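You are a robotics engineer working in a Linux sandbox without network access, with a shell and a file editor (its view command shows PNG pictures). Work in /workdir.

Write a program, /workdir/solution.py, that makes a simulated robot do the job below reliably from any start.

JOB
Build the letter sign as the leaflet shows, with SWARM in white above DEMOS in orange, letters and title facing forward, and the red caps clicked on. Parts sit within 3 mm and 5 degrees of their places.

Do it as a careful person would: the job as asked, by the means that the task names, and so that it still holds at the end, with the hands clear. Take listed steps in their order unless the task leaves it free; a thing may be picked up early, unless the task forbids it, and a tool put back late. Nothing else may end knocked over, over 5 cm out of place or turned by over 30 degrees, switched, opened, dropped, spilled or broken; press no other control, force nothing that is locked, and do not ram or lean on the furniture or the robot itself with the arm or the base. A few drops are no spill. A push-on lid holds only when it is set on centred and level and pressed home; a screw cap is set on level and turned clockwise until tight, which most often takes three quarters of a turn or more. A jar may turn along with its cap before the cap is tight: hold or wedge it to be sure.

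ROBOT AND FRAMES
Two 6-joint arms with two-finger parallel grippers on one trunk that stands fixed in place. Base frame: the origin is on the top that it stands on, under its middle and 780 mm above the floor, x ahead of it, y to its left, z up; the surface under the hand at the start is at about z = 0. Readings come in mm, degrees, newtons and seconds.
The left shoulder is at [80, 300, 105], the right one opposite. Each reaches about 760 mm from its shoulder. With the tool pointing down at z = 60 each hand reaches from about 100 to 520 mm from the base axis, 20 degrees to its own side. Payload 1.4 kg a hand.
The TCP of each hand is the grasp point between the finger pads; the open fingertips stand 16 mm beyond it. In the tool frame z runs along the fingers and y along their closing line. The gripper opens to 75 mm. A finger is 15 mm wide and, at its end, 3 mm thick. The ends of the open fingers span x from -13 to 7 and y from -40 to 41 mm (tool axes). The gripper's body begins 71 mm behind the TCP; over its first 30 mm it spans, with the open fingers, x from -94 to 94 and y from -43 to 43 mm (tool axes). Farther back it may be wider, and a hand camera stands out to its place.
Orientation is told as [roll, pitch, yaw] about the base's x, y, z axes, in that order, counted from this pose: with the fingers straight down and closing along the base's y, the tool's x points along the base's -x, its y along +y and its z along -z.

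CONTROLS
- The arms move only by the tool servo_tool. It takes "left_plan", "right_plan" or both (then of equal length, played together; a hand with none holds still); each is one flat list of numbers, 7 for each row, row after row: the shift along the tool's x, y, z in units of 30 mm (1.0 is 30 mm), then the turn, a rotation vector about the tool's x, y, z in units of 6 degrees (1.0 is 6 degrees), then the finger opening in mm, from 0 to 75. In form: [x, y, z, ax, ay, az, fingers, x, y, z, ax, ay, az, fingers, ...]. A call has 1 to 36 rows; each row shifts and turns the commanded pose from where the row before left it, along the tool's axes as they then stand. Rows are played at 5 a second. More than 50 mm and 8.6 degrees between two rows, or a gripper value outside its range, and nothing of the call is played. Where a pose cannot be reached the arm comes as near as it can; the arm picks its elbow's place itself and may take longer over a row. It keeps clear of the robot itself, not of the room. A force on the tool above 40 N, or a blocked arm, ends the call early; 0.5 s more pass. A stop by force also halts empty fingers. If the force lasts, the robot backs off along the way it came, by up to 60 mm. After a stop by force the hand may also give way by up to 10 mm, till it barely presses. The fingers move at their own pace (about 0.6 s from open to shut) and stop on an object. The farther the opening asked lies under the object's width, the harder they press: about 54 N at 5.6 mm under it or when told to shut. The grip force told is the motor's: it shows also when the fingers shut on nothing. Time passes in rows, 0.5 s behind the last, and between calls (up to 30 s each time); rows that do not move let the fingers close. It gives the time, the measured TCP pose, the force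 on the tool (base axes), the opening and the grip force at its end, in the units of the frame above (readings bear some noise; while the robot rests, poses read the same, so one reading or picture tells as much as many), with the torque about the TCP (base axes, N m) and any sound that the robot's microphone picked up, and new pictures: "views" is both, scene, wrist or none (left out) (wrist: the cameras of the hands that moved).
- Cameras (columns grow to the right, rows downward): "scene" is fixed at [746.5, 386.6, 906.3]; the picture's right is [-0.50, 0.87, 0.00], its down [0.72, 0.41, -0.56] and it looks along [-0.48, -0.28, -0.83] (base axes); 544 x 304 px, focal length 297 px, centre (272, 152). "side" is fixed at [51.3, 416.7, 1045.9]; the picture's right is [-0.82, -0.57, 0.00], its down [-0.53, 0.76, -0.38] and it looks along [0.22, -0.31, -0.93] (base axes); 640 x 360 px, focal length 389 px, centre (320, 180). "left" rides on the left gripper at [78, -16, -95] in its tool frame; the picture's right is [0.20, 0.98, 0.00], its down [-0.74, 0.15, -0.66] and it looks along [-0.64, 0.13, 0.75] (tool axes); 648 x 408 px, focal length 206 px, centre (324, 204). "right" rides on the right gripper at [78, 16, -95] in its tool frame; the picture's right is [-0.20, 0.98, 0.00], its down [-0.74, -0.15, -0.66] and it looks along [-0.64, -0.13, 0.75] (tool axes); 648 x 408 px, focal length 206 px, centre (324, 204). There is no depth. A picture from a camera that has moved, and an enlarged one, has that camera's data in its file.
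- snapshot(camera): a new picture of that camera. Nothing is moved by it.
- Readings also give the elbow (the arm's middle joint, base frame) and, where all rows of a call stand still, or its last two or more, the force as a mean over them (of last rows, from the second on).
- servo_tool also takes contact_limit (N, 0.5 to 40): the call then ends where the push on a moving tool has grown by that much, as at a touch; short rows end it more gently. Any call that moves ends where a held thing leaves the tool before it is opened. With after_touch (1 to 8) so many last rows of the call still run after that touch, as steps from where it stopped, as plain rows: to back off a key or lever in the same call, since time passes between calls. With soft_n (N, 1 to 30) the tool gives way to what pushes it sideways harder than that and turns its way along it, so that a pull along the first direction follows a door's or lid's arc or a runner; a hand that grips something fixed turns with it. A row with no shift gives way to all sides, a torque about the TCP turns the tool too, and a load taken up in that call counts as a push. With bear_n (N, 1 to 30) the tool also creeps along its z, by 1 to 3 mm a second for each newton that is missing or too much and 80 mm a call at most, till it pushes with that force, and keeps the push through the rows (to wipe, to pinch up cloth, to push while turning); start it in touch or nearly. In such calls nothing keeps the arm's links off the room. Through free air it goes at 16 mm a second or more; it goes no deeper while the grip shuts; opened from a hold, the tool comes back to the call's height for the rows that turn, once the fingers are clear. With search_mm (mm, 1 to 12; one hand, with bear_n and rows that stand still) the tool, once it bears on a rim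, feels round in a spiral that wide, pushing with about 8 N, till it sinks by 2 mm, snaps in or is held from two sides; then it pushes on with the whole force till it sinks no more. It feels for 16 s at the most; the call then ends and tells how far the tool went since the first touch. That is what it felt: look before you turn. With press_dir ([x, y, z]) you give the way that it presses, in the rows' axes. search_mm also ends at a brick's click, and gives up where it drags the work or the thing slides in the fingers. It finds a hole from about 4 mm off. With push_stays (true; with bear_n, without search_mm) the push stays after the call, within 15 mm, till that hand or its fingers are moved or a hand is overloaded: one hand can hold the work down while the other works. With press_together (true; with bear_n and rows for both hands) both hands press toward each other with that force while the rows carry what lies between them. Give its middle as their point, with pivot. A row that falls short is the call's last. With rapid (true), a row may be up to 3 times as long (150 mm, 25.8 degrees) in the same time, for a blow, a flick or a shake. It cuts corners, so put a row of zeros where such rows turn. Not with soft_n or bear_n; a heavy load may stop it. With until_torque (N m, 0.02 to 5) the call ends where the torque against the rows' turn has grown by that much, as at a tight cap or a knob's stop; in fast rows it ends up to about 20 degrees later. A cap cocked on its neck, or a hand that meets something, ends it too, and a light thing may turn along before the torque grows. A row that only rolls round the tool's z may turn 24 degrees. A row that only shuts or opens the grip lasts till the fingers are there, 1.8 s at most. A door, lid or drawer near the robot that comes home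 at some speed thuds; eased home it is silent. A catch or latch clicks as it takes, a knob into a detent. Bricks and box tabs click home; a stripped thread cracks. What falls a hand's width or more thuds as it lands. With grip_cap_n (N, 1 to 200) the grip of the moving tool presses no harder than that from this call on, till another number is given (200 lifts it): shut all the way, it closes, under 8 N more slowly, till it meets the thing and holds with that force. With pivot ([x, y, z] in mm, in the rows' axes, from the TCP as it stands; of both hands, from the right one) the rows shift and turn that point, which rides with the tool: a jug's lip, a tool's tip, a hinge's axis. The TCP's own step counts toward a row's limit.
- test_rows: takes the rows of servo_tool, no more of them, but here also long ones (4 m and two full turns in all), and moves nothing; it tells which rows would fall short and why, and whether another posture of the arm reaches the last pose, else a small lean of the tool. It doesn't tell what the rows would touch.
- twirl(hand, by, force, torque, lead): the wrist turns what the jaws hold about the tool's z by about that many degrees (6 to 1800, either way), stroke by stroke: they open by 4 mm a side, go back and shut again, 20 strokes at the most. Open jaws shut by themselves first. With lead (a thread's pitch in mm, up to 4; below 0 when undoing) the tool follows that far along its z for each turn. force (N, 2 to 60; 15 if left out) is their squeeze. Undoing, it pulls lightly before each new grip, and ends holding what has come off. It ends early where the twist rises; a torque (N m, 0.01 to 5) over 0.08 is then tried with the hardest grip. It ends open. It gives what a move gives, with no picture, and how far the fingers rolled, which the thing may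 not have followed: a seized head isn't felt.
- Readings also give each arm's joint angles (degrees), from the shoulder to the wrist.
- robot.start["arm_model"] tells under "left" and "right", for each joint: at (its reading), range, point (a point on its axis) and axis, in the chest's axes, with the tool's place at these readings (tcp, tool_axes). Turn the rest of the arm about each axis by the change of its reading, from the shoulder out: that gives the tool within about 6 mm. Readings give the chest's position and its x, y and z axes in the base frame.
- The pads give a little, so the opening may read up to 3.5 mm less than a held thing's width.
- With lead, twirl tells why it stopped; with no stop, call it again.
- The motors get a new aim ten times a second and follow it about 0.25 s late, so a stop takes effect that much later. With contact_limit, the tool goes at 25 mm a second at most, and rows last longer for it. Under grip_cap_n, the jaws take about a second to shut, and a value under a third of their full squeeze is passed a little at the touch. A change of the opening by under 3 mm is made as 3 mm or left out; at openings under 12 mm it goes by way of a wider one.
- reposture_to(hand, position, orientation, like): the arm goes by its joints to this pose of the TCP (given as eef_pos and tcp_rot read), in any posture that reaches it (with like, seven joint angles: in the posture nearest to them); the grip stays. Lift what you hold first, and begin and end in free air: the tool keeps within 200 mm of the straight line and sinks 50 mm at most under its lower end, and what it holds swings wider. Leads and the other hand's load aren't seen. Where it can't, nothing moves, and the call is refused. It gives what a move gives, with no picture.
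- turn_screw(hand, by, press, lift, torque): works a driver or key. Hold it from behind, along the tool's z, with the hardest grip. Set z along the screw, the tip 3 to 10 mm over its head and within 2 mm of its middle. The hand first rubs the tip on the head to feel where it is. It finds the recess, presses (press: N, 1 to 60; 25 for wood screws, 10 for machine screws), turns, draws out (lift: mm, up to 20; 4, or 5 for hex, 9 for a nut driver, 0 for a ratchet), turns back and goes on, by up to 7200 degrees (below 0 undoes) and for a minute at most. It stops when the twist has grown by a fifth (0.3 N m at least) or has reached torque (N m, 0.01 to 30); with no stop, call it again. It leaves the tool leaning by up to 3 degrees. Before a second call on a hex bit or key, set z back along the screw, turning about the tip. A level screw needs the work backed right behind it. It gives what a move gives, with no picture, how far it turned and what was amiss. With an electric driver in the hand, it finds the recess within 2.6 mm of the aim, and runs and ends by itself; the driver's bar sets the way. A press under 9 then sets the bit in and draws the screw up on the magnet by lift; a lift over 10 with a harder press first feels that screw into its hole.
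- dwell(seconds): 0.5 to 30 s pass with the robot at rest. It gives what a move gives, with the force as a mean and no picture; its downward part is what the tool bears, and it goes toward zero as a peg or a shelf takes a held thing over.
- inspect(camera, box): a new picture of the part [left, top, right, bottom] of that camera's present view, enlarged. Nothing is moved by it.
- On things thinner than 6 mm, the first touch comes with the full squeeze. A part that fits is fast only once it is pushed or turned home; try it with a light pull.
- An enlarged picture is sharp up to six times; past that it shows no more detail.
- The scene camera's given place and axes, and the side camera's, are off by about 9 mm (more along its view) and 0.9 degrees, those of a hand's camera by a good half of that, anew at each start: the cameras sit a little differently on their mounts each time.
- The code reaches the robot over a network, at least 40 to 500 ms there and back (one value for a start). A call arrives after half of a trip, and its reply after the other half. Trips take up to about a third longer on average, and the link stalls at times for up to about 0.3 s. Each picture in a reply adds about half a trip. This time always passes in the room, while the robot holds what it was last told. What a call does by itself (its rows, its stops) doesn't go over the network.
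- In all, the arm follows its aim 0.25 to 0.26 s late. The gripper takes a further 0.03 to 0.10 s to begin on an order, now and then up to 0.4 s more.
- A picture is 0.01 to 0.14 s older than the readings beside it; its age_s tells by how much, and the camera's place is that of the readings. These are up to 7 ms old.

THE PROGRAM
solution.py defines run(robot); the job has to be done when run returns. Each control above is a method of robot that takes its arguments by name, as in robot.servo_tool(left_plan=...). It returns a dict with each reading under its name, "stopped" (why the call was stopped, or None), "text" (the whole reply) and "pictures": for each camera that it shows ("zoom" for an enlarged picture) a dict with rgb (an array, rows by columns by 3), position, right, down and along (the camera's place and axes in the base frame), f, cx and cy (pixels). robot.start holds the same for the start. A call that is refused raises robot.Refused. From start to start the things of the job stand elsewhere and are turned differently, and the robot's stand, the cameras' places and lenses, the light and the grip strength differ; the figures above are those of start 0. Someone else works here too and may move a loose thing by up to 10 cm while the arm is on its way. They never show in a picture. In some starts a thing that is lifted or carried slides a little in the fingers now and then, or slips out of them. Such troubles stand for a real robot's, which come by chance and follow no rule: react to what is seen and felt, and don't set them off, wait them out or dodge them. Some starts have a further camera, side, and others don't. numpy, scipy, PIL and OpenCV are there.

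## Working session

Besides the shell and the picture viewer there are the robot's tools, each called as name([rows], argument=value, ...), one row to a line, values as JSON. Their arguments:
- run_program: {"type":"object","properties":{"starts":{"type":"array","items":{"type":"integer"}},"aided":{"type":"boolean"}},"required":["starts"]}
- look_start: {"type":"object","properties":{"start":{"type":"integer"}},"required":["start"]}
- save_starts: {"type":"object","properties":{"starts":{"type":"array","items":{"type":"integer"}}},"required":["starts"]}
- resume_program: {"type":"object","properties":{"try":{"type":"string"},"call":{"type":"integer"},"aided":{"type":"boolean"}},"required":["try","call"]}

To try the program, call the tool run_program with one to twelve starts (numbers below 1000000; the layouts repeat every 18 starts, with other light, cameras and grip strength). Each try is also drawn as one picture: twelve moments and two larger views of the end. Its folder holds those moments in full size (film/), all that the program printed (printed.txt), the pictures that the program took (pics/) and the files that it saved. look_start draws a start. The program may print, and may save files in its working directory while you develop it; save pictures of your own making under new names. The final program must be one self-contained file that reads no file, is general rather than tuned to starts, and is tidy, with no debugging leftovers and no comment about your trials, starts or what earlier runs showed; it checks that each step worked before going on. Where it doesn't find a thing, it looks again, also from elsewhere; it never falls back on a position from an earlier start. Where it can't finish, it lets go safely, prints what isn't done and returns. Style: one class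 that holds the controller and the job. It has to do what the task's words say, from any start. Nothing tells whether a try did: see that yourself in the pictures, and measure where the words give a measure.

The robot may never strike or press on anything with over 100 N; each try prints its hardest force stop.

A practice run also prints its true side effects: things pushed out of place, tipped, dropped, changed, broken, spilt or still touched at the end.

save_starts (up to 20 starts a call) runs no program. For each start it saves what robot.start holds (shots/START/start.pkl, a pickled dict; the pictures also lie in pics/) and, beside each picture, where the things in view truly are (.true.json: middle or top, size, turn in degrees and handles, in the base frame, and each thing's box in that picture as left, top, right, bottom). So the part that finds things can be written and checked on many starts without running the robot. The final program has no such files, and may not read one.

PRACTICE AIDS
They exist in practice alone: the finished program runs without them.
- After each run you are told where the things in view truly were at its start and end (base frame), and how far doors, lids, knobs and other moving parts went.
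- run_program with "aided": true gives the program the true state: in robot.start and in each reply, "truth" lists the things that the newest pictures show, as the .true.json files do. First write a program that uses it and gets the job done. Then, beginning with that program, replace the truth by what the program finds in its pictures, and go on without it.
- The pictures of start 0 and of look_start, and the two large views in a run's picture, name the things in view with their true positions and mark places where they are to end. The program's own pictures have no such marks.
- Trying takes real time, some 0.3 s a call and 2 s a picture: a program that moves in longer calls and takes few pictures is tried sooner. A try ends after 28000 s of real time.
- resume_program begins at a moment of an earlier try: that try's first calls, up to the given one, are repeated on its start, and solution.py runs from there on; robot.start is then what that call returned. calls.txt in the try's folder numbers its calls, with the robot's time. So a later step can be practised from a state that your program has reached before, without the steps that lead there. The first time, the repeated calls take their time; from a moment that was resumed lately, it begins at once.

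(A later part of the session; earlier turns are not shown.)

```bash
cd /workdir; mkdir -p dev v; cat > dev/common.py <<'E'
import pickle, json, glob, numpy as np, cv2
def load(s):
    return pickle.load(open(f'/workdir/shots/{s}/start.pkl','rb'))
def truth(s):
    out={}
    for f in glob.glob(f'/workdir/shots/{s}/pics/*.true.json'):
        for t in json.load(open(f))['things']:
            out[(t['name'],tuple(t['centre']))]=t
    return list(out.values())
def save(p,rgb): cv2.imwrite(p,np.ascontiguousarray(rgb[...,::-1]))
E
cd dev; python3 -c "
from common import *
d=load(0)
for k,v in d.items():
    if k=='pictures':
        for c,p in v.items(): print(c,{a:(b.shape if a=='rgb' else b) for a,b in p.items()})
    else: print(k,repr(v))
for s in range(18):
    d=load(s)
    print('---',s,list(d['pictures']),d['left_eef_pos'],d['right_eef_pos'],d['chest position'] if 'chest position' in d else '')
    for t in sorted(truth(s),key=lambda t:t['name']): print('  ',t['name'],t['centre'],t['size'],t['yaw'],t['tilt'],t['foot_top_z'],[ (k,v) for k,v in t.items() if k not in ('name','centre','size','yaw','tilt','foot_top_z','box')])
"
```

```text
stopped None
text 'time: 0.0\nleft_eef_pos: [398.4, 294.5, 115.8]\nleft_tcp_rot: [-0.7, 0.3, 0.1]\nleft_force: [0.8, 0.7, -1.2]\nleft_moment: [-0.01, 0.03, -0.01]\nleft_opening: 74.9\nleft_finger_force: 0.0\nleft_joint angles: [0.5, 25.1, 0.0, 76.0, 79.2, 89.3, 0.7]\nleft_elbow: [191.9, 298.9, 344.1]\nright_eef_pos: [399.7, -294.7, 121.1]\nright_tcp_rot: [0.6, 0.9, 0.0]\nright_force: [-0.8, 0.0, 0.3]\nright_moment: [-0.02, 0.03, 0.0]\nright_opening: 74.9\nright_finger_force: 0.0\nright_joint angles: [0.5, 26.0, 0.0, 73.6, 81.3, 89.4, 0.5]\nright_elbow: [196.1, -299.0, 342.1]\nchest position: [0.2, -0.1, 105.0]\nchest axes: [[1.0, 0.0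, 0.0], [0.0, 1.0, 0.0], [0.0, 0.0, 1.0]]'
time 0.0
left_eef_pos [398.4, 294.5, 115.8]
left_tcp_rot [-0.7, 0.3, 0.1]
left_force [0.8, 0.7, -1.2]
left_moment [-0.01, 0.03, -0.01]
left_opening 74.9
left_finger_force 0.0
left_joint angles [0.5, 25.1, 0.0, 76.0, 79.2, 89.3, 0.7]
left_elbow [191.9, 298.9, 344.1]
right_eef_pos [399.7, -294.7, 121.1]
right_tcp_rot [0.6, 0.9, 0.0]
right_force [-0.8, 0.0, 0.3]
right_moment [-0.02, 0.03, 0.0]
right_opening 74.9
right_finger_force 0.0
right_joint angles [0.5, 26.0, 0.0, 73.6, 81.3, 89.4, 0.5]
right_elbow [196.1, -299.0, 342.1]
chest position [0.2, -0.1, 105.0]
chest axes [[1.0, 0.0, 0.0], [0.0, 1.0, 0.0], [0.0, 0.0, 1.0]]
scene {'position': array([746.5, 386.6, 906.3]), 'right': array([-0.5003,  0.8658,  0.    ]), 'down': array([ 0.718 ,  0.4149, -0.5589]), 'along': array([-0.4839, -0.2796, -0.8292]), 'f': 297.2, 'cx': 272.0, 'cy': 152.0, 'age_s': 0.089, 'rgb': (304, 544, 3)}
right {'position': array([ 322.6, -280.4,  218.3]), 'right': array([0.202 , 0.9793, 0.0064]), 'down': array([ 0.7489, -0.1586,  0.6434]), 'along': array([ 0.6312, -0.1251, -0.7654]), 'f': 206.2, 'cx': 324.0, 'cy': 204.0, 'age_s': 0.034, 'rgb': (408, 648, 3)}
left {'position': array([320.6, 279.1, 210.8]), 'right': array([-0.2061,  0.9784, -0.0108]), 'down': array([0.7417, 0.1634, 0.6506]), 'along': array([ 0.6383,  0.1262, -0.7593]), 'f': 206.2, 'cx': 324.0, 'cy': 204.0, 'age_s': 0.039, 'rgb': (408, 648, 3)}
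side {'position': array([  51.3,  416.7, 1045.9]), 'right': array([-0.8226, -0.5686,  0.    ]), 'down': array([-0.5261,  0.761 , -0.3797]), 'along': array([ 0.2159, -0.3123, -0.9251]), 'f': 389.1, 'cx': 320.0, 'cy': 180.0, 'age_s': 0.057, 'rgb': (360, 640, 3)}
arm_model {'left': {'at': [0.52, 25.05, 0.0, 76.03, 79.2, 89.34, 0.66], 'range': [[-148.0, 173.0], [-88.0, 118.0], [0.0, 0.0], [2.0, 175.0], [-88.0, 88.0], [2.0, 178.0], [-118.0, 118.0]], 'point': [[60.0, 300.0, -40.9], [80.0, 299.8, 0.0], [80.0, 299.8, 0.0], [191.8, 298.8, 239.2], [443.7, 296.5, 251.0], [482.9, 296.2, 176.8], [443.2, 296.1, 141.7]], 'axis': [[0.0, 0.0, -1.0], [0.009, 1.0, 0.0], [0.0, 0.0, 0.0], [0.009, 1.0, 0.0], [0.009, 1.0, 0.0], [0.9999, -0.009, -0.0049], [0.005, 0.0114, 0.9999]], 'slides': [False, False, False, False, False, False, False], 'tcp': [398.5, 294.5, 10.9], 'tool_axes': [[-1.0, -0.0024, 0.0051], [-0.0025, 0.9999, -0.0114], [-0.005, -0.0114, -0.9999]]}, 'right': {'at': [0.53, 26.02, 0.0, 73.55, 81.3, 89.4, 0.5], 'range': [[-148.0, 173.0], [-88.0, 118.0], [0.0, 0.0], [2.0, 175.0], [-88.0, 88.0], [2.0, 178.0], [-118.0, 118.0]], 'point': [[60.0, -300.0, -40.9], [80.0, -299.8, 0.0], [80.0, -299.8, 0.0], [195.8, -298.7, 237.3], [447.4, -296.4, 255.7], [485.7, -296.0, 181.1], [445.7, -296.1, 146.4]], 'axis': [[0.0, 0.0, 1.0], [-0.0093, 1.0, 0.0], [0.0, 0.0, 0.0], [-0.0093, 1.0, 0.0], [-0.0093, 1.0, 0.0], [-0.9998, -0.0093, 0.0153], [-0.0154, 0.0103, -0.9998]], 'slides': [False, False, False, False, False, False, False], 'tcp': [399.7, -294.7, 16.1], 'tool_axes': [[-0.9999, -0.0005, 0.0153], [-0.0003, 0.9999, 0.0103], [-0.0154, 0.0103, -0.9998]]}}
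--- 0 ['scene', 'right', 'left', 'side'] [398.4, 294.5, 115.8] [399.7, -294.7, 121.1] [0.2, -0.1, 105.0]
   letter rail [394.0, 132.0, 14.0] [350.0, 38.0, 16.0] -90.0 0 [6.0, 22.0] []
   letter rail [463.0, 132.0, 14.0] [350.0, 38.0, 16.0] -90.0 0 [6.0, 22.0] []
   sign base [281.0, 132.0, 28.0] [360.0, 125.0, 44.0] -90.0 0 [6.0, 50.0] []
   sign letter a [407.0, -166.0, 32.0] [50.0, 24.0, 52.0] -72.0 0 [6.0, 58.0] []
   sign letter d [297.0, 370.0, 32.0] [50.0, 24.0, 52.0] -94.0 0 [6.0, 58.0] []
   sign letter e [214.0, -208.0, 32.0] [50.0, 24.0, 52.0] -26.0 0 [6.0, 58.0] []
   sign letter m [382.0, 462.0, 32.0] [50.0, 24.0, 52.0] -90.0 0 [6.0, 58.0] []
   sign letter m [251.0, 472.0, 32.0] [50.0, 24.0, 52.0] 56.0 0 [6.0, 58.0] []
   sign letter o [322.0, -154.0, 32.0] [50.0, 24.0, 52.0] -113.0 0 [6.0, 58.0] []
   sign letter r [230.0, 396.0, 32.0] [50.0, 24.0, 52.0] -128.0 0 [6.0, 58.0] []
   sign letter s [168.0, -85.0, 12.0] [50.0, 24.0, 52.0] -111.0 91 [-1.0, 24.0] []
   sign letter s [408.0, 364.0, 32.0] [50.0, 24.0, 52.0] -4.0 0 [6.0, 58.0] []
   sign letter w [317.0, 462.0, 32.0] [50.0, 24.0, 52.0] -90.0 0 [6.0, 58.0] []
   square riser [457.0, -118.0, 55.0] [24.0, 24.0, 98.0] -90.0 0 [6.0, 104.0] []
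   square riser [457.0, -193.0, 55.0] [24.0, 24.0, 98.0] -90.0 0 [6.0, 104.0] []
   title block [247.0, -113.0, 20.0] [58.0, 14.0, 28.0] -90.0 0 [6.0, 34.0] []
--- 1 ['scene', 'right', 'left', 'side'] [224.4, 508.7, 118.2] [395.7, -295.4, 124.8] [-0.0, -0.3, 104.9]
   letter rail [394.0, 182.0, 14.0] [350.0, 38.0, 16.0] -90.0 0 [6.0, 22.0] []
   letter rail [463.0, 182.0, 14.0] [350.0, 38.0, 16.0] -90.0 0 [6.0, 22.0] []
   sign base [281.0, 182.0, 28.0] [360.0, 125.0, 44.0] -90.0 0 [6.0, 50.0] []
   sign letter a [419.0, -91.0, 32.0] [50.0, 24.0, 52.0] -89.0 0 [6.0, 58.0] []
   sign letter d [317.0, 427.0, 32.0] [50.0, 24.0, 52.0] -90.0 0 [6.0, 58.0] []
   sign letter e [215.0, -149.0, 32.0] [50.0, 24.0, 52.0] 33.0 0 [6.0, 58.0] []
   sign letter m [396.0, 503.0, 32.0] [50.0, 24.0, 52.0] -124.0 0 [6.0, 58.0] []
   sign letter m [252.0, 512.0, 32.0] [50.0, 24.0, 52.0] -90.0 0 [6.0, 58.0] []
   sign letter o [373.0, -139.0, 32.0] [50.0, 24.0, 52.0] -113.0 0 [6.0, 58.0] []
   sign letter r [252.0, 427.0, 32.0] [50.0, 24.0, 52.0] -90.0 0 [6.0, 58.0] []
   sign letter s [291.0, -97.0, 32.0] [50.0, 24.0, 52.0] 65.0 0 [6.0, 58.0] []
   sign letter s [382.0, 427.0, 32.0] [50.0, 24.0, 52.0] -90.0 0 [6.0, 58.0] []
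   sign letter w [317.0, 512.0, 32.0] [50.0, 24.0, 52.0] -90.0 0 [6.0, 58.0] []
   square riser [457.0, -68.0, 55.0] [24.0, 24.0, 98.0] -90.0 0 [6.0, 104.0] []
   square riser [457.0, -143.0, 55.0] [24.0, 24.0, 98.0] -90.0 0 [6.0, 104.0] []
   title block [208.0, -53.0, 20.0] [58.0, 14.0, 28.0] -162.0 12 [0.0, 39.0] []
--- 2 ['scene', 'right', 'left', 'side'] [398.0, 295.4, 115.0] [397.9, -295.4, 120.6] [-0.1, 0.1, 105.0]
   letter rail [394.0, 82.0, 14.0] [350.0, 38.0, 16.0] -90.0 0 [6.0, 22.0] []
   letter rail [463.0, 82.0, 14.0] [350.0, 38.0, 16.0] -90.0 0 [6.0, 22.0] []
   sign base [226.0, 71.0, 28.0] [360.0, 125.0, 44.0] -108.0 0 [6.0, 50.0] []
   sign letter a [373.0, -240.0, 32.0] [50.0, 24.0, 52.0] 50.0 0 [6.0, 58.0] []
   sign letter d [328.0, 315.0, 32.0] [50.0, 24.0, 52.0] 103.0 0 [6.0, 58.0] []
   sign letter e [388.0, -144.0, 32.0] [50.0, 24.0, 52.0] -51.0 0 [6.0, 58.0] []
   sign letter m [382.0, 412.0, 32.0] [50.0, 24.0, 52.0] -90.0 0 [6.0, 58.0] []
   sign letter m [231.0, 378.0, 32.0] [50.0, 24.0, 52.0] -81.0 0 [6.0, 58.0] []
   sign letter o [317.0, -248.0, 32.0] [50.0, 24.0, 52.0] -90.0 0 [6.0, 58.0] []
   sign letter r [225.0, 315.0, 32.0] [50.0, 24.0, 52.0] -157.0 0 [6.0, 58.0] []
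   sign letter s [312.0, -163.0, 32.0] [50.0, 24.0, 52.0] -90.0 0 [6.0, 58.0] []
   sign letter s [421.0, 332.0, 32.0] [50.0, 24.0, 52.0] -114.0 0 [6.0, 58.0] []
   sign letter w [326.0, 395.0, 32.0] [50.0, 24.0, 52.0] -1.0 0 [6.0, 58.0] []
   square riser [457.0, -168.0, 55.0] [24.0, 24.0, 98.0] -90.0 0 [6.0, 104.0] []
   square riser [457.0, -243.0, 55.0] [24.0, 24.0, 98.0] -90.0 0 [6.0, 104.0] []
   title block [217.0, -163.0, 20.0] [58.0, 14.0, 28.0] 116.0 0 [6.0, 34.0] []
--- 3 ['scene', 'right', 'left', 'side'] [398.8, 294.5, 115.9] [398.7, -295.2, 120.8] [-0.1, -0.2, 105.0]
   letter rail [394.0, 82.0, 14.0] [350.0, 38.0, 16.0] -90.0 0 [6.0, 22.0] []
   letter rail [463.0, 82.0, 14.0] [350.0, 38.0, 16.0] -90.0 0 [6.0, 22.0] []
   sign base [281.0, 82.0, 28.0] [360.0, 125.0, 44.0] -90.0 0 [6.0, 50.0] []
   sign letter a [340.0, -218.0, 32.0] [50.0, 24.0, 52.0] -134.0 0 [6.0, 58.0] []
   sign letter d [317.0, 327.0, 32.0] [50.0, 24.0, 52.0] -90.0 0 [6.0, 58.0] []
   sign letter e [252.0, -253.0, 32.0] [50.0, 24.0, 52.0] -90.0 0 [6.0, 58.0] []
   sign letter m [382.0, 412.0, 32.0] [50.0, 24.0, 52.0] -90.0 0 [6.0, 58.0] []
   sign letter m [217.0, 401.0, 32.0] [50.0, 24.0, 52.0] -137.0 0 [6.0, 58.0] []
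   sign letter o [401.0, -245.0, 32.0] [50.0, 24.0, 52.0] -97.0 0 [6.0, 58.0] []
   sign letter r [252.0, 327.0, 32.0] [50.0, 24.0, 52.0] -90.0 0 [6.0, 58.0] []
   sign letter s [254.0, -193.0, 32.0] [50.0, 24.0, 52.0] -170.0 0 [6.0, 58.0] []
   sign letter s [382.0, 327.0, 32.0] [50.0, 24.0, 52.0] -90.0 0 [6.0, 58.0] []
   sign letter w [317.0, 412.0, 32.0] [50.0, 24.0, 52.0] -90.0 0 [6.0, 58.0] []
   square riser [457.0, -168.0, 55.0] [24.0, 24.0, 98.0] -90.0 0 [6.0, 104.0] []
   square riser [457.0, -243.0, 55.0] [24.0, 24.0, 98.0] -90.0 0 [6.0, 104.0] []
   title block [214.0, -131.0, 20.0] [58.0, 14.0, 28.0] 25.0 0 [6.0, 34.0] []
--- 4 ['scene', 'right', 'left', 'side'] [392.2, 295.0, 120.4] [398.2, -294.8, 120.7] [0.1, -0.1, 105.1]
   letter rail [394.0, 132.0, 14.0] [350.0, 38.0, 16.0] -90.0 0 [6.0, 22.0] []
   letter rail [463.0, 132.0, 14.0] [350.0, 38.0, 16.0] -90.0 0 [6.0, 22.0] []
   sign base [252.0, 154.0, 28.0] [360.0, 125.0, 44.0] -96.0 0 [6.0, 50.0] []
   sign letter a [382.0, -118.0, 32.0] [50.0, 24.0, 52.0] -90.0 0 [6.0, 58.0] []
   sign letter d [301.0, 381.0, 32.0] [50.0, 24.0, 52.0] -72.0 0 [6.0, 58.0] []
   sign letter e [231.0, -104.0, 32.0] [50.0, 24.0, 52.0] 133.0 0 [6.0, 58.0] []
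   sign letter m [383.0, 450.0, 32.0] [50.0, 24.0, 52.0] -45.0 0 [6.0, 58.0] []
   sign letter m [227.0, 463.0, 32.0] [50.0, 24.0, 52.0] -157.0 0 [6.0, 58.0] []
   sign letter o [317.0, -198.0, 32.0] [50.0, 24.0, 52.0] -90.0 0 [6.0, 58.0] []
   sign letter r [252.0, 377.0, 32.0] [50.0, 24.0, 52.0] -90.0 0 [6.0, 58.0] []
   sign letter s [297.0, -133.0, 32.0] [50.0, 24.0, 52.0] -86.0 0 [6.0, 58.0] []
   sign letter s [382.0, 377.0, 32.0] [50.0, 24.0, 52.0] -90.0 0 [6.0, 58.0] []
   sign letter w [317.0, 462.0, 32.0] [50.0, 24.0, 52.0] -90.0 0 [6.0, 58.0] []
   square riser [457.0, -118.0, 55.0] [24.0, 24.0, 98.0] -90.0 0 [6.0, 104.0] []
   square riser [457.0, -193.0, 55.0] [24.0, 24.0, 98.0] -90.0 0 [6.0, 104.0] []
   title block [372.0, -177.0, 20.0] [58.0, 14.0, 28.0] 178.0 0 [6.0, 34.0] []
--- 5 ['scene', 'right', 'left', 'side'] [397.4, 294.3, 116.5] [399.0, -295.4, 121.1] [-0.0, -0.1, 105.1]
   letter rail [339.0, 131.0, 14.0] [350.0, 38.0, 16.0] -90.0 0 [6.0, 22.0] []
   letter rail [408.0, 131.0, 14.0] [350.0, 38.0, 16.0] -90.0 0 [6.0, 22.0] []
   sign base [221.0, 152.0, 28.0] [360.0, 125.0, 44.0] -97.0 0 [6.0, 50.0] []
   sign letter a [321.0, -89.0, 32.0] [50.0, 24.0, 52.0] -23.0 0 [6.0, 58.0] []
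   sign letter d [146.0, 413.0, 30.0] [50.0, 24.0, 52.0] -123.0 11 [0.0, 60.0] []
   sign letter e [196.0, -76.0, 32.0] [50.0, 24.0, 52.0] 9.0 0 [6.0, 58.0] []
   sign letter m [330.0, 462.0, 32.0] [50.0, 24.0, 52.0] -90.0 0 [6.0, 58.0] []
   sign letter m [278.0, 391.0, 32.0] [50.0, 24.0, 52.0] -98.0 0 [6.0, 58.0] []
   sign letter o [260.0, -198.0, 32.0] [50.0, 24.0, 52.0] -90.0 0 [6.0, 58.0] []
   sign letter r [199.0, 377.0, 32.0] [50.0, 24.0, 52.0] -90.0 0 [6.0, 58.0] []
   sign letter s [335.0, -176.0, 32.0] [50.0, 24.0, 52.0] -99.0 0 [6.0, 58.0] []
   sign letter s [352.0, 348.0, 32.0] [50.0, 24.0, 52.0] -29.0 0 [6.0, 58.0] []
   sign letter w [265.0, 462.0, 32.0] [50.0, 24.0, 52.0] -90.0 0 [6.0, 58.0] []
   square riser [401.0, -119.0, 55.0] [24.0, 24.0, 98.0] -90.0 0 [6.0, 104.0] []
   square riser [400.0, -194.0, 55.0] [24.0, 24.0, 98.0] -90.0 0 [6.0, 104.0] []
   title block [190.0, -133.0, 20.0] [58.0, 14.0, 28.0] -27.0 0 [6.0, 34.0] []
--- 6 ['scene', 'right', 'left', 'side'] [396.3, 295.2, 115.9] [398.7, -294.6, 120.8] [0.0, -0.1, 105.2]
   letter rail [394.0, -18.0, 14.0] [350.0, 38.0, 16.0] -90.0 0 [6.0, 22.0] []
   letter rail [463.0, -18.0, 14.0] [350.0, 38.0, 16.0] -90.0 0 [6.0, 22.0] []
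   sign base [226.0, 9.0, 27.0] [360.0, 125.0, 44.0] 95.0 3 [1.0, 52.0] []
   sign letter a [371.0, -307.0, 32.0] [50.0, 24.0, 52.0] -169.0 0 [6.0, 58.0] []
   sign letter d [298.0, 231.0, 32.0] [50.0, 24.0, 52.0] -86.0 0 [6.0, 58.0] []
   sign letter e [203.0, -334.0, 30.0] [50.0, 24.0, 52.0] -44.0 12 [0.0, 61.0] []
   sign letter m [382.0, 312.0, 32.0] [50.0, 24.0, 52.0] -90.0 0 [6.0, 58.0] []
   sign letter m [228.0, 315.0, 32.0] [50.0, 24.0, 52.0] 77.0 0 [6.0, 58.0] []
   sign letter o [284.0, -349.0, 32.0] [50.0, 24.0, 52.0] -159.0 0 [6.0, 58.0] []
   sign letter r [236.0, 252.0, 32.0] [50.0, 24.0, 52.0] -28.0 0 [6.0, 58.0] []
   sign letter s [312.0, -263.0, 32.0] [50.0, 24.0, 52.0] -90.0 0 [6.0, 58.0] []
   sign letter s [367.0, 211.0, 32.0] [50.0, 24.0, 52.0] -34.0 0 [6.0, 58.0] []
   sign letter w [334.0, 306.0, 32.0] [50.0, 24.0, 52.0] 75.0 0 [6.0, 58.0] []
   square riser [457.0, -268.0, 55.0] [24.0, 24.0, 98.0] -90.0 0 [6.0, 104.0] []
   square riser [457.0, -343.0, 55.0] [24.0, 24.0, 98.0] -90.0 0 [6.0, 104.0] []
   title block [217.0, -259.0, 20.0] [58.0, 14.0, 28.0] -16.0 0 [6.0, 34.0] []
--- 7 ['scene', 'right', 'left', 'side'] [392.0, 294.8, 117.7] [399.0, -295.4, 120.8] [0.1, -0.1, 105.1]
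   letter rail [394.0, 82.0, 14.0] [350.0, 38.0, 16.0] -90.0 0 [6.0, 22.0] []
   letter rail [463.0, 82.0, 14.0] [350.0, 38.0, 16.0] -90.0 0 [6.0, 22.0] []
   sign base [281.0, 82.0, 28.0] [360.0, 125.0, 44.0] -90.0 0 [6.0, 50.0] []
   sign letter a [309.0, -237.0, 32.0] [50.0, 24.0, 52.0] 145.0 0 [6.0, 58.0] []
   sign letter d [317.0, 327.0, 32.0] [50.0, 24.0, 52.0] -90.0 0 [6.0, 58.0] []
   sign letter e [232.0, -242.0, 32.0] [50.0, 24.0, 52.0] 116.0 0 [6.0, 58.0] []
   sign letter m [375.0, 393.0, 32.0] [50.0, 24.0, 52.0] -68.0 0 [6.0, 58.0] []
   sign letter m [226.0, 377.0, 32.0] [50.0, 24.0, 52.0] 35.0 0 [6.0, 58.0] []
   sign letter o [390.0, -254.0, 32.0] [50.0, 24.0, 52.0] 167.0 0 [6.0, 58.0] []
   sign letter r [253.0, 313.0, 32.0] [50.0, 24.0, 52.0] 32.0 0 [6.0, 58.0] []
   sign letter s [367.0, -159.0, 32.0] [50.0, 24.0, 52.0] -163.0 0 [6.0, 58.0] []
   sign letter s [382.0, 327.0, 32.0] [50.0, 24.0, 52.0] -90.0 0 [6.0, 58.0] []
   sign letter w [317.0, 412.0, 32.0] [50.0, 24.0, 52.0] -90.0 0 [6.0, 58.0] []
   square riser [457.0, -168.0, 55.0] [24.0, 24.0, 98.0] -90.0 0 [6.0, 104.0] []
   square riser [457.0, -243.0, 55.0] [24.0, 24.0, 98.0] -90.0 0 [6.0, 104.0] []
   title block [440.0, -204.0, 20.0] [58.0, 14.0, 28.0] 7.0 0 [6.0, 34.0] []
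--- 8 ['scene', 'right', 'left', 'side'] [393.3, 294.5, 112.6] [400.1, -294.9, 124.5] [-0.1, -0.1, 105.1]
   letter rail [388.0, -13.0, 14.0] [350.0, 38.0, 16.0] -90.0 0 [6.0, 22.0] []
   letter rail [457.0, -13.0, 14.0] [350.0, 38.0, 16.0] -90.0 0 [6.0, 22.0] []
   sign base [275.0, -12.0, 28.0] [360.0, 125.0, 44.0] -90.0 0 [6.0, 50.0] []
   sign letter a [456.0, -220.0, 32.0] [50.0, 24.0, 52.0] 172.0 0 [6.0, 58.0] []
   sign letter d [313.0, 233.0, 32.0] [50.0, 24.0, 52.0] -90.0 0 [6.0, 58.0] []
   sign letter e [260.0, -338.0, 32.0] [50.0, 24.0, 52.0] 111.0 0 [6.0, 58.0] []
   sign letter m [393.0, 304.0, 32.0] [50.0, 24.0, 52.0] 138.0 0 [6.0, 58.0] []
   sign letter m [227.0, 316.0, 32.0] [50.0, 24.0, 52.0] 108.0 0 [6.0, 58.0] []
   sign letter o [289.0, -282.0, 32.0] [50.0, 24.0, 52.0] 174.0 0 [6.0, 58.0] []
   sign letter r [248.0, 233.0, 32.0] [50.0, 24.0, 52.0] -90.0 0 [6.0, 58.0] []
   sign letter s [307.0, -225.0, 32.0] [50.0, 24.0, 52.0] -4.0 0 [6.0, 58.0] []
   sign letter s [378.0, 232.0, 32.0] [50.0, 24.0, 52.0] -90.0 0 [6.0, 58.0] []
   sign letter w [286.0, 301.0, 32.0] [50.0, 24.0, 52.0] 10.0 0 [6.0, 58.0] []
   square riser [448.0, -263.0, 55.0] [24.0, 24.0, 98.0] -90.0 0 [6.0, 104.0] []
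   square riser [448.0, -338.0, 55.0] [24.0, 24.0, 98.0] -90.0 0 [6.0, 104.0] []
   title block [386.0, -345.0, 20.0] [58.0, 14.0, 28.0] -118.0 0 [6.0, 34.0] []
--- 9 ['scene', 'right', 'left', 'side'] [396.9, 294.8, 115.4] [398.6, -294.9, 120.5] [0.2, 0.0, 105.0]
   letter rail [394.0, 82.0, 14.0] [350.0, 38.0, 16.0] -90.0 0 [6.0, 22.0] []
   letter rail [463.0, 82.0, 14.0] [350.0, 38.0, 16.0] -90.0 0 [6.0, 22.0] []
   sign base [208.0, 73.0, 26.0] [360.0, 125.0, 44.0] 98.0 4 [-1.0, 53.0] []
   sign letter a [333.0, 34.0, 32.0] [50.0, 24.0, 52.0] -121.0 0 [6.0, 58.0] []
   sign letter d [317.0, 327.0, 32.0] [50.0, 24.0, 52.0] -90.0 0 [6.0, 58.0] []
   sign letter e [214.0, -215.0, 32.0] [50.0, 24.0, 52.0] 88.0 0 [6.0, 58.0] []
   sign letter m [402.0, 412.0, 32.0] [50.0, 24.0, 52.0] -61.0 0 [6.0, 58.0] []
   sign letter m [344.0, 145.0, 32.0] [50.0, 24.0, 52.0] 78.0 0 [6.0, 58.0] []
   sign letter o [359.0, -151.0, 32.0] [50.0, 24.0, 52.0] -42.0 0 [6.0, 58.0] []
   sign letter r [251.0, 353.0, 32.0] [50.0, 24.0, 52.0] 14.0 0 [6.0, 58.0] []
   sign letter s [262.0, -247.0, 32.0] [50.0, 24.0, 52.0] 64.0 0 [6.0, 58.0] []
   sign letter s [382.0, 327.0, 32.0] [50.0, 24.0, 52.0] -90.0 0 [6.0, 58.0] []
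   sign letter w [254.0, 298.0, 32.0] [50.0, 24.0, 52.0] -155.0 0 [6.0, 58.0] []
   square riser [457.0, -168.0, 55.0] [24.0, 24.0, 98.0] -90.0 0 [6.0, 104.0] []
   square riser [457.0, -243.0, 55.0] [24.0, 24.0, 98.0] -90.0 0 [6.0, 104.0] []
   title block [385.0, -256.0, 20.0] [58.0, 14.0, 28.0] -8.0 0 [6.0, 34.0] []
--- 10 ['scene', 'right', 'left', 'side'] [399.7, 294.6, 113.2] [395.3, -294.6, 123.2] [-0.0, 0.0, 105.2]
   letter rail [394.0, -18.0, 14.0] [350.0, 38.0, 16.0] -90.0 0 [6.0, 22.0] []
   letter rail [463.0, -18.0, 14.0] [350.0, 38.0, 16.0] -90.0 0 [6.0, 22.0] []
   sign base [281.0, -18.0, 28.0] [360.0, 125.0, 44.0] -90.0 0 [6.0, 50.0] []
   sign letter a [396.0, -286.0, 32.0] [50.0, 24.0, 52.0] 7.0 0 [6.0, 58.0] []
   sign letter d [324.0, 193.0, 32.0] [50.0, 24.0, 52.0] 179.0 0 [6.0, 58.0] []
   sign letter e [201.0, -341.0, 30.0] [50.0, 24.0, 52.0] -43.0 11 [0.0, 61.0] []
   sign letter m [382.0, 312.0, 32.0] [50.0, 24.0, 52.0] -90.0 0 [6.0, 58.0] []
   sign letter m [298.0, 311.0, 32.0] [50.0, 24.0, 52.0] 133.0 0 [6.0, 58.0] []
   sign letter o [317.0, -348.0, 32.0] [50.0, 24.0, 52.0] -90.0 0 [6.0, 58.0] []
   sign letter r [259.0, 245.0, 32.0] [50.0, 24.0, 52.0] -131.0 0 [6.0, 58.0] []
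   sign letter s [330.0, -246.0, 32.0] [50.0, 24.0, 52.0] 56.0 0 [6.0, 58.0] []
   sign letter s [406.0, 247.0, 32.0] [50.0, 24.0, 52.0] -87.0 0 [6.0, 58.0] []
   sign letter w [325.0, 245.0, 32.0] [50.0, 24.0, 52.0] -78.0 0 [6.0, 58.0] []
   square riser [457.0, -268.0, 55.0] [24.0, 24.0, 98.0] -90.0 0 [6.0, 104.0] []
   square riser [457.0, -343.0, 55.0] [24.0, 24.0, 98.0] -90.0 0 [6.0, 104.0] []
   title block [247.0, -263.0, 20.0] [58.0, 14.0, 28.0] -90.0 0 [6.0, 34.0] []
--- 11 ['scene', 'right', 'left', 'side'] [396.2, 295.0, 115.8] [398.6, -295.4, 120.9] [-0.0, 0.0, 104.9]
   letter rail [344.0, 32.0, 14.0] [350.0, 38.0, 16.0] -90.0 0 [6.0, 22.0] []
   letter rail [413.0, 32.0, 14.0] [350.0, 38.0, 16.0] -90.0 0 [6.0, 22.0] []
   sign base [231.0, 32.0, 28.0] [360.0, 125.0, 44.0] -90.0 0 [6.0, 50.0] []
   sign letter a [332.0, -218.0, 32.0] [50.0, 24.0, 52.0] -90.0 0 [6.0, 58.0] []
   sign letter d [384.0, 299.0, 32.0] [50.0, 24.0, 52.0] -117.0 0 [6.0, 58.0] []
   sign letter e [199.0, -226.0, 32.0] [50.0, 24.0, 52.0] -88.0 0 [6.0, 58.0] []
   sign letter m [332.0, 362.0, 32.0] [50.0, 24.0, 52.0] -90.0 0 [6.0, 58.0] []
   sign letter m [202.0, 362.0, 32.0] [50.0, 24.0, 52.0] -90.0 0 [6.0, 58.0] []
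   sign letter o [342.0, -299.0, 32.0] [50.0, 24.0, 52.0] -124.0 0 [6.0, 58.0] []
   sign letter r [188.0, 292.0, 32.0] [50.0, 24.0, 52.0] -1.0 0 [6.0, 58.0] []
   sign letter s [280.0, -241.0, 32.0] [50.0, 24.0, 52.0] -135.0 0 [6.0, 58.0] []
   sign letter s [283.0, 271.0, 32.0] [50.0, 24.0, 52.0] -147.0 0 [6.0, 58.0] []
   sign letter w [267.0, 362.0, 32.0] [50.0, 24.0, 52.0] -90.0 0 [6.0, 58.0] []
   square riser [407.0, -218.0, 55.0] [24.0, 24.0, 98.0] -90.0 0 [6.0, 104.0] []
   square riser [407.0, -293.0, 55.0] [24.0, 24.0, 98.0] -90.0 0 [6.0, 104.0] []
   title block [142.0, -260.0, 7.0] [58.0, 14.0, 28.0] 91.0 90 [0.0, 14.0] []
--- 12 ['scene', 'right', 'left', 'side'] [397.8, 294.8, 115.3] [400.4, -295.5, 120.1] [-0.0, 0.0, 105.2]
   letter rail [394.0, -18.0, 14.0] [350.0, 38.0, 16.0] -90.0 0 [6.0, 22.0] []
   letter rail [457.0, -26.0, 14.0] [350.0, 38.0, 16.0] 87.0 0 [6.0, 22.0] []
   sign base [281.0, -18.0, 28.0] [360.0, 125.0, 44.0] -90.0 0 [6.0, 50.0] []
   sign letter a [419.0, -289.0, 32.0] [50.0, 24.0, 52.0] 90.0 0 [6.0, 58.0] []
   sign letter d [317.0, 227.0, 32.0] [50.0, 24.0, 52.0] -90.0 0 [6.0, 58.0] []
   sign letter e [322.0, -244.0, 32.0] [50.0, 24.0, 52.0] -18.0 0 [6.0, 58.0] []
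   sign letter m [387.0, 238.0, 32.0] [50.0, 24.0, 52.0] -8.0 0 [6.0, 58.0] []
   sign letter m [252.0, 312.0, 32.0] [50.0, 24.0, 52.0] -90.0 0 [6.0, 58.0] []
   sign letter o [222.0, -345.0, 32.0] [50.0, 24.0, 52.0] -156.0 0 [6.0, 58.0] []
   sign letter r [167.0, 302.0, 12.0] [50.0, 24.0, 52.0] -91.0 91 [-1.0, 24.0] []
   sign letter s [375.0, -335.0, 32.0] [50.0, 24.0, 52.0] 89.0 0 [6.0, 58.0] []
   sign letter s [277.0, 210.0, 32.0] [50.0, 24.0, 52.0] -88.0 0 [6.0, 58.0] []
   sign letter w [317.0, 312.0, 32.0] [50.0, 24.0, 52.0] -90.0 0 [6.0, 58.0] []
   square riser [457.0, -268.0, 55.0] [24.0, 24.0, 98.0] -90.0 0 [6.0, 104.0] []
   square riser [457.0, -343.0, 55.0] [24.0, 24.0, 98.0] -90.0 0 [6.0, 104.0] []
   title block [229.0, -256.0, 20.0] [58.0, 14.0, 28.0] -123.0 0 [6.0, 34.0] []
--- 13 ['scene', 'right', 'left', 'side'] [397.6, 294.8, 115.5] [397.7, -295.2, 120.3] [-0.0, -0.0, 105.0]
   letter rail [394.0, -18.0, 14.0] [350.0, 38.0, 16.0] -90.0 0 [6.0, 22.0] []
   letter rail [463.0, -18.0, 14.0] [350.0, 38.0, 16.0] -90.0 0 [6.0, 22.0] []
   sign base [281.0, -18.0, 28.0] [360.0, 125.0, 44.0] -90.0 0 [6.0, 50.0] []
   sign letter a [382.0, -268.0, 32.0] [50.0, 24.0, 52.0] -90.0 0 [6.0, 58.0] []
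   sign letter d [317.0, 227.0, 32.0] [50.0, 24.0, 52.0] -90.0 0 [6.0, 58.0] []
   sign letter e [377.0, -350.0, 32.0] [50.0, 24.0, 52.0] 122.0 0 [6.0, 58.0] []
   sign letter m [382.0, 312.0, 32.0] [50.0, 24.0, 52.0] -90.0 0 [6.0, 58.0] []
   sign letter m [292.0, 306.0, 32.0] [50.0, 24.0, 52.0] -93.0 0 [6.0, 58.0] []
   sign letter o [168.0, -266.0, 12.0] [50.0, 24.0, 52.0] 98.0 91 [-1.0, 24.0] []
   sign letter r [215.0, 222.0, 32.0] [50.0, 24.0, 52.0] 114.0 0 [6.0, 58.0] []
   sign letter s [316.0, -317.0, 32.0] [50.0, 24.0, 52.0] 93.0 0 [6.0, 58.0] []
   sign letter s [380.0, 245.0, 32.0] [50.0, 24.0, 52.0] 6.0 0 [6.0, 58.0] []
   sign letter w [464.0, 202.0, 32.0] [50.0, 24.0, 52.0] 74.0 0 [6.0, 58.0] []
   square riser [457.0, -268.0, 55.0] [24.0, 24.0, 98.0] -90.0 0 [6.0, 104.0] []
   square riser [457.0, -343.0, 55.0] [24.0, 24.0, 98.0] -90.0 0 [6.0, 104.0] []
   title block [314.0, -245.0, 20.0] [58.0, 14.0, 28.0] -130.0 0 [6.0, 34.0] []
--- 14 ['scene', 'right', 'left', 'side'] [397.8, 294.7, 116.3] [397.8, -294.5, 121.6] [-0.0, 0.0, 105.1]
   letter rail [394.0, 82.0, 14.0] [350.0, 38.0, 16.0] -90.0 0 [6.0, 22.0] []
   letter rail [463.0, 82.0, 14.0] [350.0, 38.0, 16.0] -90.0 0 [6.0, 22.0] []
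   sign base [281.0, 82.0, 28.0] [360.0, 125.0, 44.0] -90.0 0 [6.0, 50.0] []
   sign letter a [369.0, -205.0, 32.0] [50.0, 24.0, 52.0] 150.0 0 [6.0, 58.0] []
   sign letter d [317.0, 327.0, 32.0] [50.0, 24.0, 52.0] -90.0 0 [6.0, 58.0] []
   sign letter e [247.0, -125.0, 32.0] [50.0, 24.0, 52.0] 5.0 0 [6.0, 58.0] []
   sign letter m [376.0, 389.0, 32.0] [50.0, 24.0, 52.0] 75.0 0 [6.0, 58.0] []
   sign letter m [252.0, 412.0, 32.0] [50.0, 24.0, 52.0] -90.0 0 [6.0, 58.0] []
   sign letter o [249.0, -185.0, 32.0] [50.0, 24.0, 52.0] 25.0 0 [6.0, 58.0] []
   sign letter r [254.0, 347.0, 32.0] [50.0, 24.0, 52.0] -165.0 0 [6.0, 58.0] []
   sign letter s [355.0, -139.0, 32.0] [50.0, 24.0, 52.0] 69.0 0 [6.0, 58.0] []
   sign letter s [374.0, 317.0, 32.0] [50.0, 24.0, 52.0] 155.0 0 [6.0, 58.0] []
   sign letter w [317.0, 412.0, 32.0] [50.0, 24.0, 52.0] -90.0 0 [6.0, 58.0] []
   square riser [457.0, -168.0, 55.0] [24.0, 24.0, 98.0] -90.0 0 [6.0, 104.0] []
   square riser [457.0, -243.0, 55.0] [24.0, 24.0, 98.0] -90.0 0 [6.0, 104.0] []
   title block [422.0, -143.0, 20.0] [58.0, 14.0, 28.0] 89.0 0 [6.0, 34.0] []
--- 15 ['scene', 'right', 'left', 'side'] [393.7, 295.4, 115.8] [398.4, -294.6, 120.8] [0.1, 0.1, 105.0]
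   letter rail [394.0, -18.0, 14.0] [350.0, 38.0, 16.0] -90.0 0 [6.0, 22.0] []
   letter rail [463.0, -18.0, 14.0] [350.0, 38.0, 16.0] -90.0 0 [6.0, 22.0] []
   sign base [205.0, -16.0, 28.0] [360.0, 125.0, 44.0] -107.0 3 [-1.0, 56.0] []
   sign letter a [398.0, -298.0, 32.0] [50.0, 24.0, 52.0] -64.0 0 [6.0, 58.0] []
   sign letter d [317.0, 227.0, 32.0] [50.0, 24.0, 52.0] -90.0 0 [6.0, 58.0] []
   sign letter e [252.0, -353.0, 32.0] [50.0, 24.0, 52.0] -90.0 0 [6.0, 58.0] []
   sign letter m [382.0, 312.0, 32.0] [50.0, 24.0, 52.0] -90.0 0 [6.0, 58.0] []
   sign letter m [235.0, 298.0, 32.0] [50.0, 24.0, 52.0] -91.0 0 [6.0, 58.0] []
   sign letter o [317.0, -348.0, 32.0] [50.0, 24.0, 52.0] -90.0 0 [6.0, 58.0] []
   sign letter r [227.0, 230.0, 32.0] [50.0, 24.0, 52.0] 26.0 0 [6.0, 58.0] []
   sign letter s [320.0, -282.0, 32.0] [50.0, 24.0, 52.0] 150.0 0 [6.0, 58.0] []
   sign letter s [382.0, 227.0, 32.0] [50.0, 24.0, 52.0] -90.0 0 [6.0, 58.0] []
   sign letter w [317.0, 312.0, 32.0] [50.0, 24.0, 52.0] -90.0 0 [6.0, 58.0] []
   square riser [457.0, -268.0, 55.0] [24.0, 24.0, 98.0] -90.0 0 [6.0, 104.0] []
   square riser [457.0, -343.0, 55.0] [24.0, 24.0, 98.0] -90.0 0 [6.0, 104.0] []
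   title block [230.0, -281.0, 20.0] [58.0, 14.0, 28.0] -68.0 0 [6.0, 34.0] []
--- 16 ['scene', 'right', 'left', 'side'] [226.3, 505.4, 115.4] [398.2, -294.5, 121.1] [0.0, 0.0, 105.0]
   letter rail [383.0, 212.0, 14.0] [350.0, 38.0, 16.0] 89.0 0 [6.0, 22.0] []
   letter rail [447.0, 164.0, 14.0] [350.0, 38.0, 16.0] 89.0 0 [6.0, 22.0] []
   sign base [281.0, 182.0, 28.0] [360.0, 125.0, 44.0] -90.0 0 [6.0, 50.0] []
   sign letter a [372.0, -95.0, 32.0] [50.0, 24.0, 52.0] -15.0 0 [6.0, 58.0] []
   sign letter d [317.0, 427.0, 32.0] [50.0, 24.0, 52.0] -90.0 0 [6.0, 58.0] []
   sign letter e [346.0, -153.0, 32.0] [50.0, 24.0, 52.0] -78.0 0 [6.0, 58.0] []
   sign letter m [382.0, 512.0, 32.0] [50.0, 24.0, 52.0] -90.0 0 [6.0, 58.0] []
   sign letter m [224.0, 495.0, 32.0] [50.0, 24.0, 52.0] 140.0 0 [6.0, 58.0] []
   sign letter o [255.0, -96.0, 32.0] [50.0, 24.0, 52.0] 6.0 0 [6.0, 58.0] []
   sign letter r [254.0, 406.0, 32.0] [50.0, 24.0, 52.0] 166.0 0 [6.0, 58.0] []
   sign letter s [312.0, -63.0, 32.0] [50.0, 24.0, 52.0] -90.0 0 [6.0, 58.0] []
   sign letter s [382.0, 427.0, 32.0] [50.0, 24.0, 52.0] -90.0 0 [6.0, 58.0] []
   sign letter w [337.0, 513.0, 32.0] [50.0, 24.0, 52.0] -74.0 0 [6.0, 58.0] []
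   square riser [457.0, -68.0, 55.0] [24.0, 24.0, 98.0] -90.0 0 [6.0, 104.0] []
   square riser [457.0, -143.0, 55.0] [24.0, 24.0, 98.0] -90.0 0 [6.0, 104.0] []
   title block [224.0, -34.0, 20.0] [58.0, 14.0, 28.0] 177.0 0 [6.0, 34.0] []
--- 17 ['scene', 'right', 'left', 'side'] [398.7, 294.3, 114.2] [399.2, -295.1, 120.6] [-0.2, 0.0, 104.9]
   letter rail [394.0, 32.0, 14.0] [350.0, 38.0, 16.0] -90.0 0 [6.0, 22.0] []
   letter rail [463.0, 32.0, 14.0] [350.0, 38.0, 16.0] -90.0 0 [6.0, 22.0] []
   sign base [281.0, 32.0, 28.0] [360.0, 125.0, 44.0] -90.0 0 [6.0, 50.0] []
   sign letter a [433.0, -177.0, 32.0] [50.0, 24.0, 52.0] -2.0 0 [6.0, 58.0] []
   sign letter d [317.0, 277.0, 32.0] [50.0, 24.0, 52.0] -90.0 0 [6.0, 58.0] []
   sign letter e [252.0, -303.0, 32.0] [50.0, 24.0, 52.0] -90.0 0 [6.0, 58.0] []
   sign letter m [382.0, 362.0, 32.0] [50.0, 24.0, 52.0] -90.0 0 [6.0, 58.0] []
   sign letter m [202.0, 361.0, 30.0] [50.0, 24.0, 52.0] 13.0 12 [0.0, 61.0] []
   sign letter o [317.0, -298.0, 32.0] [50.0, 24.0, 52.0] -90.0 0 [6.0, 58.0] []
   sign letter r [254.0, 253.0, 32.0] [50.0, 24.0, 52.0] -6.0 0 [6.0, 58.0] []
   sign letter s [338.0, -216.0, 32.0] [50.0, 24.0, 52.0] 176.0 0 [6.0, 58.0] []
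   sign letter s [382.0, 277.0, 32.0] [50.0, 24.0, 52.0] -90.0 0 [6.0, 58.0] []
   sign letter w [317.0, 362.0, 32.0] [50.0, 24.0, 52.0] -90.0 0 [6.0, 58.0] []
   square riser [457.0, -218.0, 55.0] [24.0, 24.0, 98.0] -90.0 0 [6.0, 104.0] []
   square riser [457.0, -293.0, 55.0] [24.0, 24.0, 98.0] -90.0 0 [6.0, 104.0] []
   title block [243.0, -238.0, 20.0] [58.0, 14.0, 28.0] -39.0 0 [6.0, 34.0] []
```

```bash
cd /workdir/dev; python3 -c "
from common import *
for k in range(3):
    rows=[]
    for s in range(k*6,k*6+6,2):
        r=[]
        for ss in (s,s+1):
            im=load(ss)['pictures']['side']['rgb']
            im=cv2.resize(im,None,fx=1.5,fy=1.5,interpolation=cv2.INTER_CUBIC)
            im=cv2.resize(im,(960,540))
            cv2.putText(im,str(ss),(10,30),0,1,(255,255,0),2)
            r.append(im)
        rows.append(np.hstack(r))
    save(f'../v/side{k}.png',np.vstack(rows))
for s in range(18):
    for c,p in load(s)['pictures'].items(): print(s,c,p['rgb'].shape,p['f'],p['position'],p['along'])
"
```

```text
0 scene (304, 544, 3) 297.2 [746.5 386.6 906.3] [-0.4839 -0.2796 -0.8292]
0 right (408, 648, 3) 206.2 [ 322.6 -280.4  218.3] [ 0.6312 -0.1251 -0.7654]
0 left (408, 648, 3) 206.2 [320.6 279.1 210.8] [ 0.6383  0.1262 -0.7593]
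0 side (360, 640, 3) 389.1 [  51.3  416.7 1045.9] [ 0.2159 -0.3123 -0.9251]
1 scene (304, 544, 3) 417.6 [-341.6 -440.3  627. ] [ 0.6919  0.5082 -0.5128]
1 right (408, 648, 3) 206.2 [ 320.  -278.8  223.2] [ 0.6198 -0.1306 -0.7737]
1 left (408, 648, 3) 206.2 [146.8 492.  212.6] [ 0.6404  0.1436 -0.7545]
1 side (360, 640, 3) 494.5 [  20.8  273.7 1081.2] [ 0.2977 -0.1576 -0.9416]
2 scene (304, 544, 3) 370.1 [-102.3  487.4  907.5] [ 0.4483 -0.4067 -0.796 ]
2 right (408, 648, 3) 206.2 [ 322.  -280.9  218.7] [ 0.6238 -0.1292 -0.7708]
2 left (408, 648, 3) 206.2 [320.1 279.1 209.9] [ 0.6375  0.1285 -0.7596]
2 side (360, 640, 3) 494.5 [-636.9  898.8  523.7] [ 0.7359 -0.6107 -0.2924]
3 scene (304, 544, 3) 330.7 [-81.1 558.8 854.7] [ 0.3865 -0.4991 -0.7756]
3 right (408, 648, 3) 206.2 [ 323.5 -279.2  218.2] [ 0.6275 -0.1291 -0.7678]
3 left (408, 648, 3) 206.2 [321.4 279.6 210.9] [ 0.6392  0.1235 -0.7591]
3 side (360, 640, 3) 494.5 [-321.6 -808.2  808.4] [ 0.5065  0.6606 -0.5542]
4 scene (304, 544, 3) 325.4 [185.8 902.6 627. ] [ 0.1208 -0.7912 -0.5995]
4 right (408, 648, 3) 206.2 [ 323.4 -279.   218.6] [ 0.6284 -0.1301 -0.7669]
4 left (408, 648, 3) 206.2 [318.  279.7 216.9] [ 0.6194  0.1266 -0.7749]
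4 side (360, 640, 3) 494.5 [-143.9  370.8 1354.6] [ 0.3531 -0.1899 -0.9161]
5 scene (304, 544, 3) 356.3 [-230.5  778.4  614.5] [ 0.5484 -0.6215 -0.5595]
5 right (408, 648, 3) 206.2 [ 322.1 -279.6  218.4] [ 0.6302 -0.1263 -0.7661]
5 left (408, 648, 3) 206.2 [320.3 279.5 211.5] [ 0.6341  0.1253 -0.7631]
5 side (360, 640, 3) 494.5 [ 327.3  413.3 1399.3] [-0.0545 -0.1922 -0.9798]
6 scene (304, 544, 3) 417.6 [-266.1 -575.4  634.3] [ 0.5945  0.557  -0.58  ]
6 right (408, 648, 3) 206.2 [ 323.6 -278.7  218.4] [ 0.6279 -0.1298 -0.7674]
6 left (408, 648, 3) 206.2 [320.6 279.7 211.5] [ 0.6326  0.1273 -0.7639]
6 side (360, 640, 3) 494.5 [-128.5   66.3  999.5] [ 0.3788 -0.1738 -0.909 ]
7 scene (304, 544, 3) 372.6 [-188.4  542.1  814.8] [ 0.4926 -0.4992 -0.7128]
7 right (408, 648, 3) 206.2 [ 323.3 -281.6  218.2] [ 0.6306 -0.1129 -0.7679]
7 left (408, 648, 3) 206.2 [317.8 279.4 214.8] [ 0.616   0.1301 -0.777 ]
7 side (360, 640, 3) 494.5 [ -799.1 -1005.7   849.1] [ 0.6694  0.6142 -0.418 ]
8 scene (304, 544, 3) 417.6 [-274.8  777.7  972.6] [ 0.4328 -0.6069 -0.6665]
8 right (408, 648, 3) 206.2 [ 321.6 -279.9  220. ] [ 0.6445 -0.126  -0.7541]
8 left (408, 648, 3) 206.2 [317.7 279.1 208.9] [ 0.6226  0.127  -0.7722]
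8 side (360, 640, 3) 472.3 [  16.6   21.8 1027.2] [ 0.2946 -0.1264 -0.9472]
9 scene (304, 544, 3) 417.6 [-272.1 -485.6  659. ] [ 0.6065  0.5635 -0.561 ]
9 right (408, 648, 3) 206.2 [ 322.7 -278.3  218.2] [ 0.6265 -0.128  -0.7689]
9 left (408, 648, 3) 206.2 [320.3 279.8 210.7] [ 0.6331  0.1267 -0.7636]
9 side (360, 640, 3) 351.5 [ 302.6   65.2 1092.8] [-0.0618  0.0397 -0.9973]
10 scene (304, 544, 3) 387.3 [-113.6 -547.8  826.3] [ 0.4035  0.4547 -0.794 ]
10 right (408, 648, 3) 206.2 [ 319.7 -280.1  222. ] [ 0.6191 -0.1276 -0.7749]
10 left (408, 648, 3) 206.2 [321.5 279.  207.9] [ 0.6429  0.1252 -0.7557]
10 side (360, 640, 3) 494.5 [-313.4  758.2 1537.7] [ 0.3796 -0.4337 -0.8172]
11 scene (304, 544, 3) 417.6 [ -357.3 -1050.   1255.5] [ 0.3763  0.6285 -0.6807]
11 right (408, 648, 3) 206.2 [ 323.2 -278.7  218.7] [ 0.6271 -0.1286 -0.7682]
11 left (408, 648, 3) 206.2 [320.1 279.9 211.2] [ 0.6306  0.1295 -0.7653]
11 side (360, 640, 3) 440.5 [ 464.9 -112.4 1008.9] [-0.2606  0.1388 -0.9554]
12 scene (304, 544, 3) 380.9 [-151.1 -576.2  673.3] [ 0.5176  0.5636 -0.6438]
12 right (408, 648, 3) 206.2 [ 323.6 -280.9  217.1] [ 0.6324 -0.1314 -0.7634]
12 left (408, 648, 3) 206.2 [320.3 279.3 210.5] [ 0.6365  0.124  -0.7613]
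12 side (360, 640, 3) 494.5 [-61.1 108.5 988.3] [ 0.3533 -0.1589 -0.9219]
13 scene (304, 544, 3) 417.6 [-198.8 -547.8  700.9] [ 0.5614  0.5145 -0.6482]
13 right (408, 648, 3) 206.2 [ 321.4 -280.1  217.8] [ 0.6261 -0.1264 -0.7694]
13 left (408, 648, 3) 206.2 [320.5 279.4 210.8] [ 0.6353  0.1269 -0.7618]
13 side (360, 640, 3) 494.5 [  62.2    9.  1037. ] [ 0.2161 -0.0671 -0.9741]
14 scene (304, 544, 3) 410.5 [-251.1  656.8  660.7] [ 0.5825 -0.5907 -0.5584]
14 right (408, 648, 3) 206.2 [ 321.5 -279.   219.1] [ 0.6225 -0.1247 -0.7726]
14 left (408, 648, 3) 206.2 [324.2 280.5 207. ] [ 0.6373  0.1245 -0.7605]
14 side (360, 640, 3) 494.5 [ -78.5  382.8 1345.4] [ 0.3135 -0.238  -0.9193]
15 scene (304, 544, 3) 417.6 [-102.2 -752.5 1103.7] [ 0.297   0.5695 -0.7665]
15 right (408, 648, 3) 206.2 [ 321.9 -279.2  218.6] [ 0.6263 -0.1232 -0.7698]
15 left (408, 648, 3) 206.2 [318.3 280.  211.8] [ 0.6212  0.1307 -0.7726]
15 side (360, 640, 3) 394.0 [ 455.6   36.5 1039.5] [-0.24   -0.0586 -0.969 ]
16 scene (304, 544, 3) 389.1 [ 854.3 -160.3  827.1] [-0.5769  0.3501 -0.738 ]
16 right (408, 648, 3) 206.2 [ 321.8 -280.1  218.6] [ 0.6271 -0.1238 -0.769 ]
16 left (408, 648, 3) 206.2 [149.  488.5 210.3] [ 0.6367  0.1375 -0.7587]
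16 side (360, 640, 3) 479.5 [  72.5  294.8 1082.1] [ 0.2574 -0.1387 -0.9563]
17 scene (304, 544, 3) 417.6 [-133.7  925.   985.9] [ 0.323  -0.6726 -0.6658]
17 right (408, 648, 3) 206.2 [ 323.2 -280.2  217.6] [ 0.6302 -0.1267 -0.7661]
17 left (408, 648, 3) 206.2 [322. 279. 208.] [ 0.6395  0.1265 -0.7582]
17 side (360, 640, 3) 484.0 [ 427.    19.4 1061.8] [-0.2088 -0.0079 -0.9779]
```

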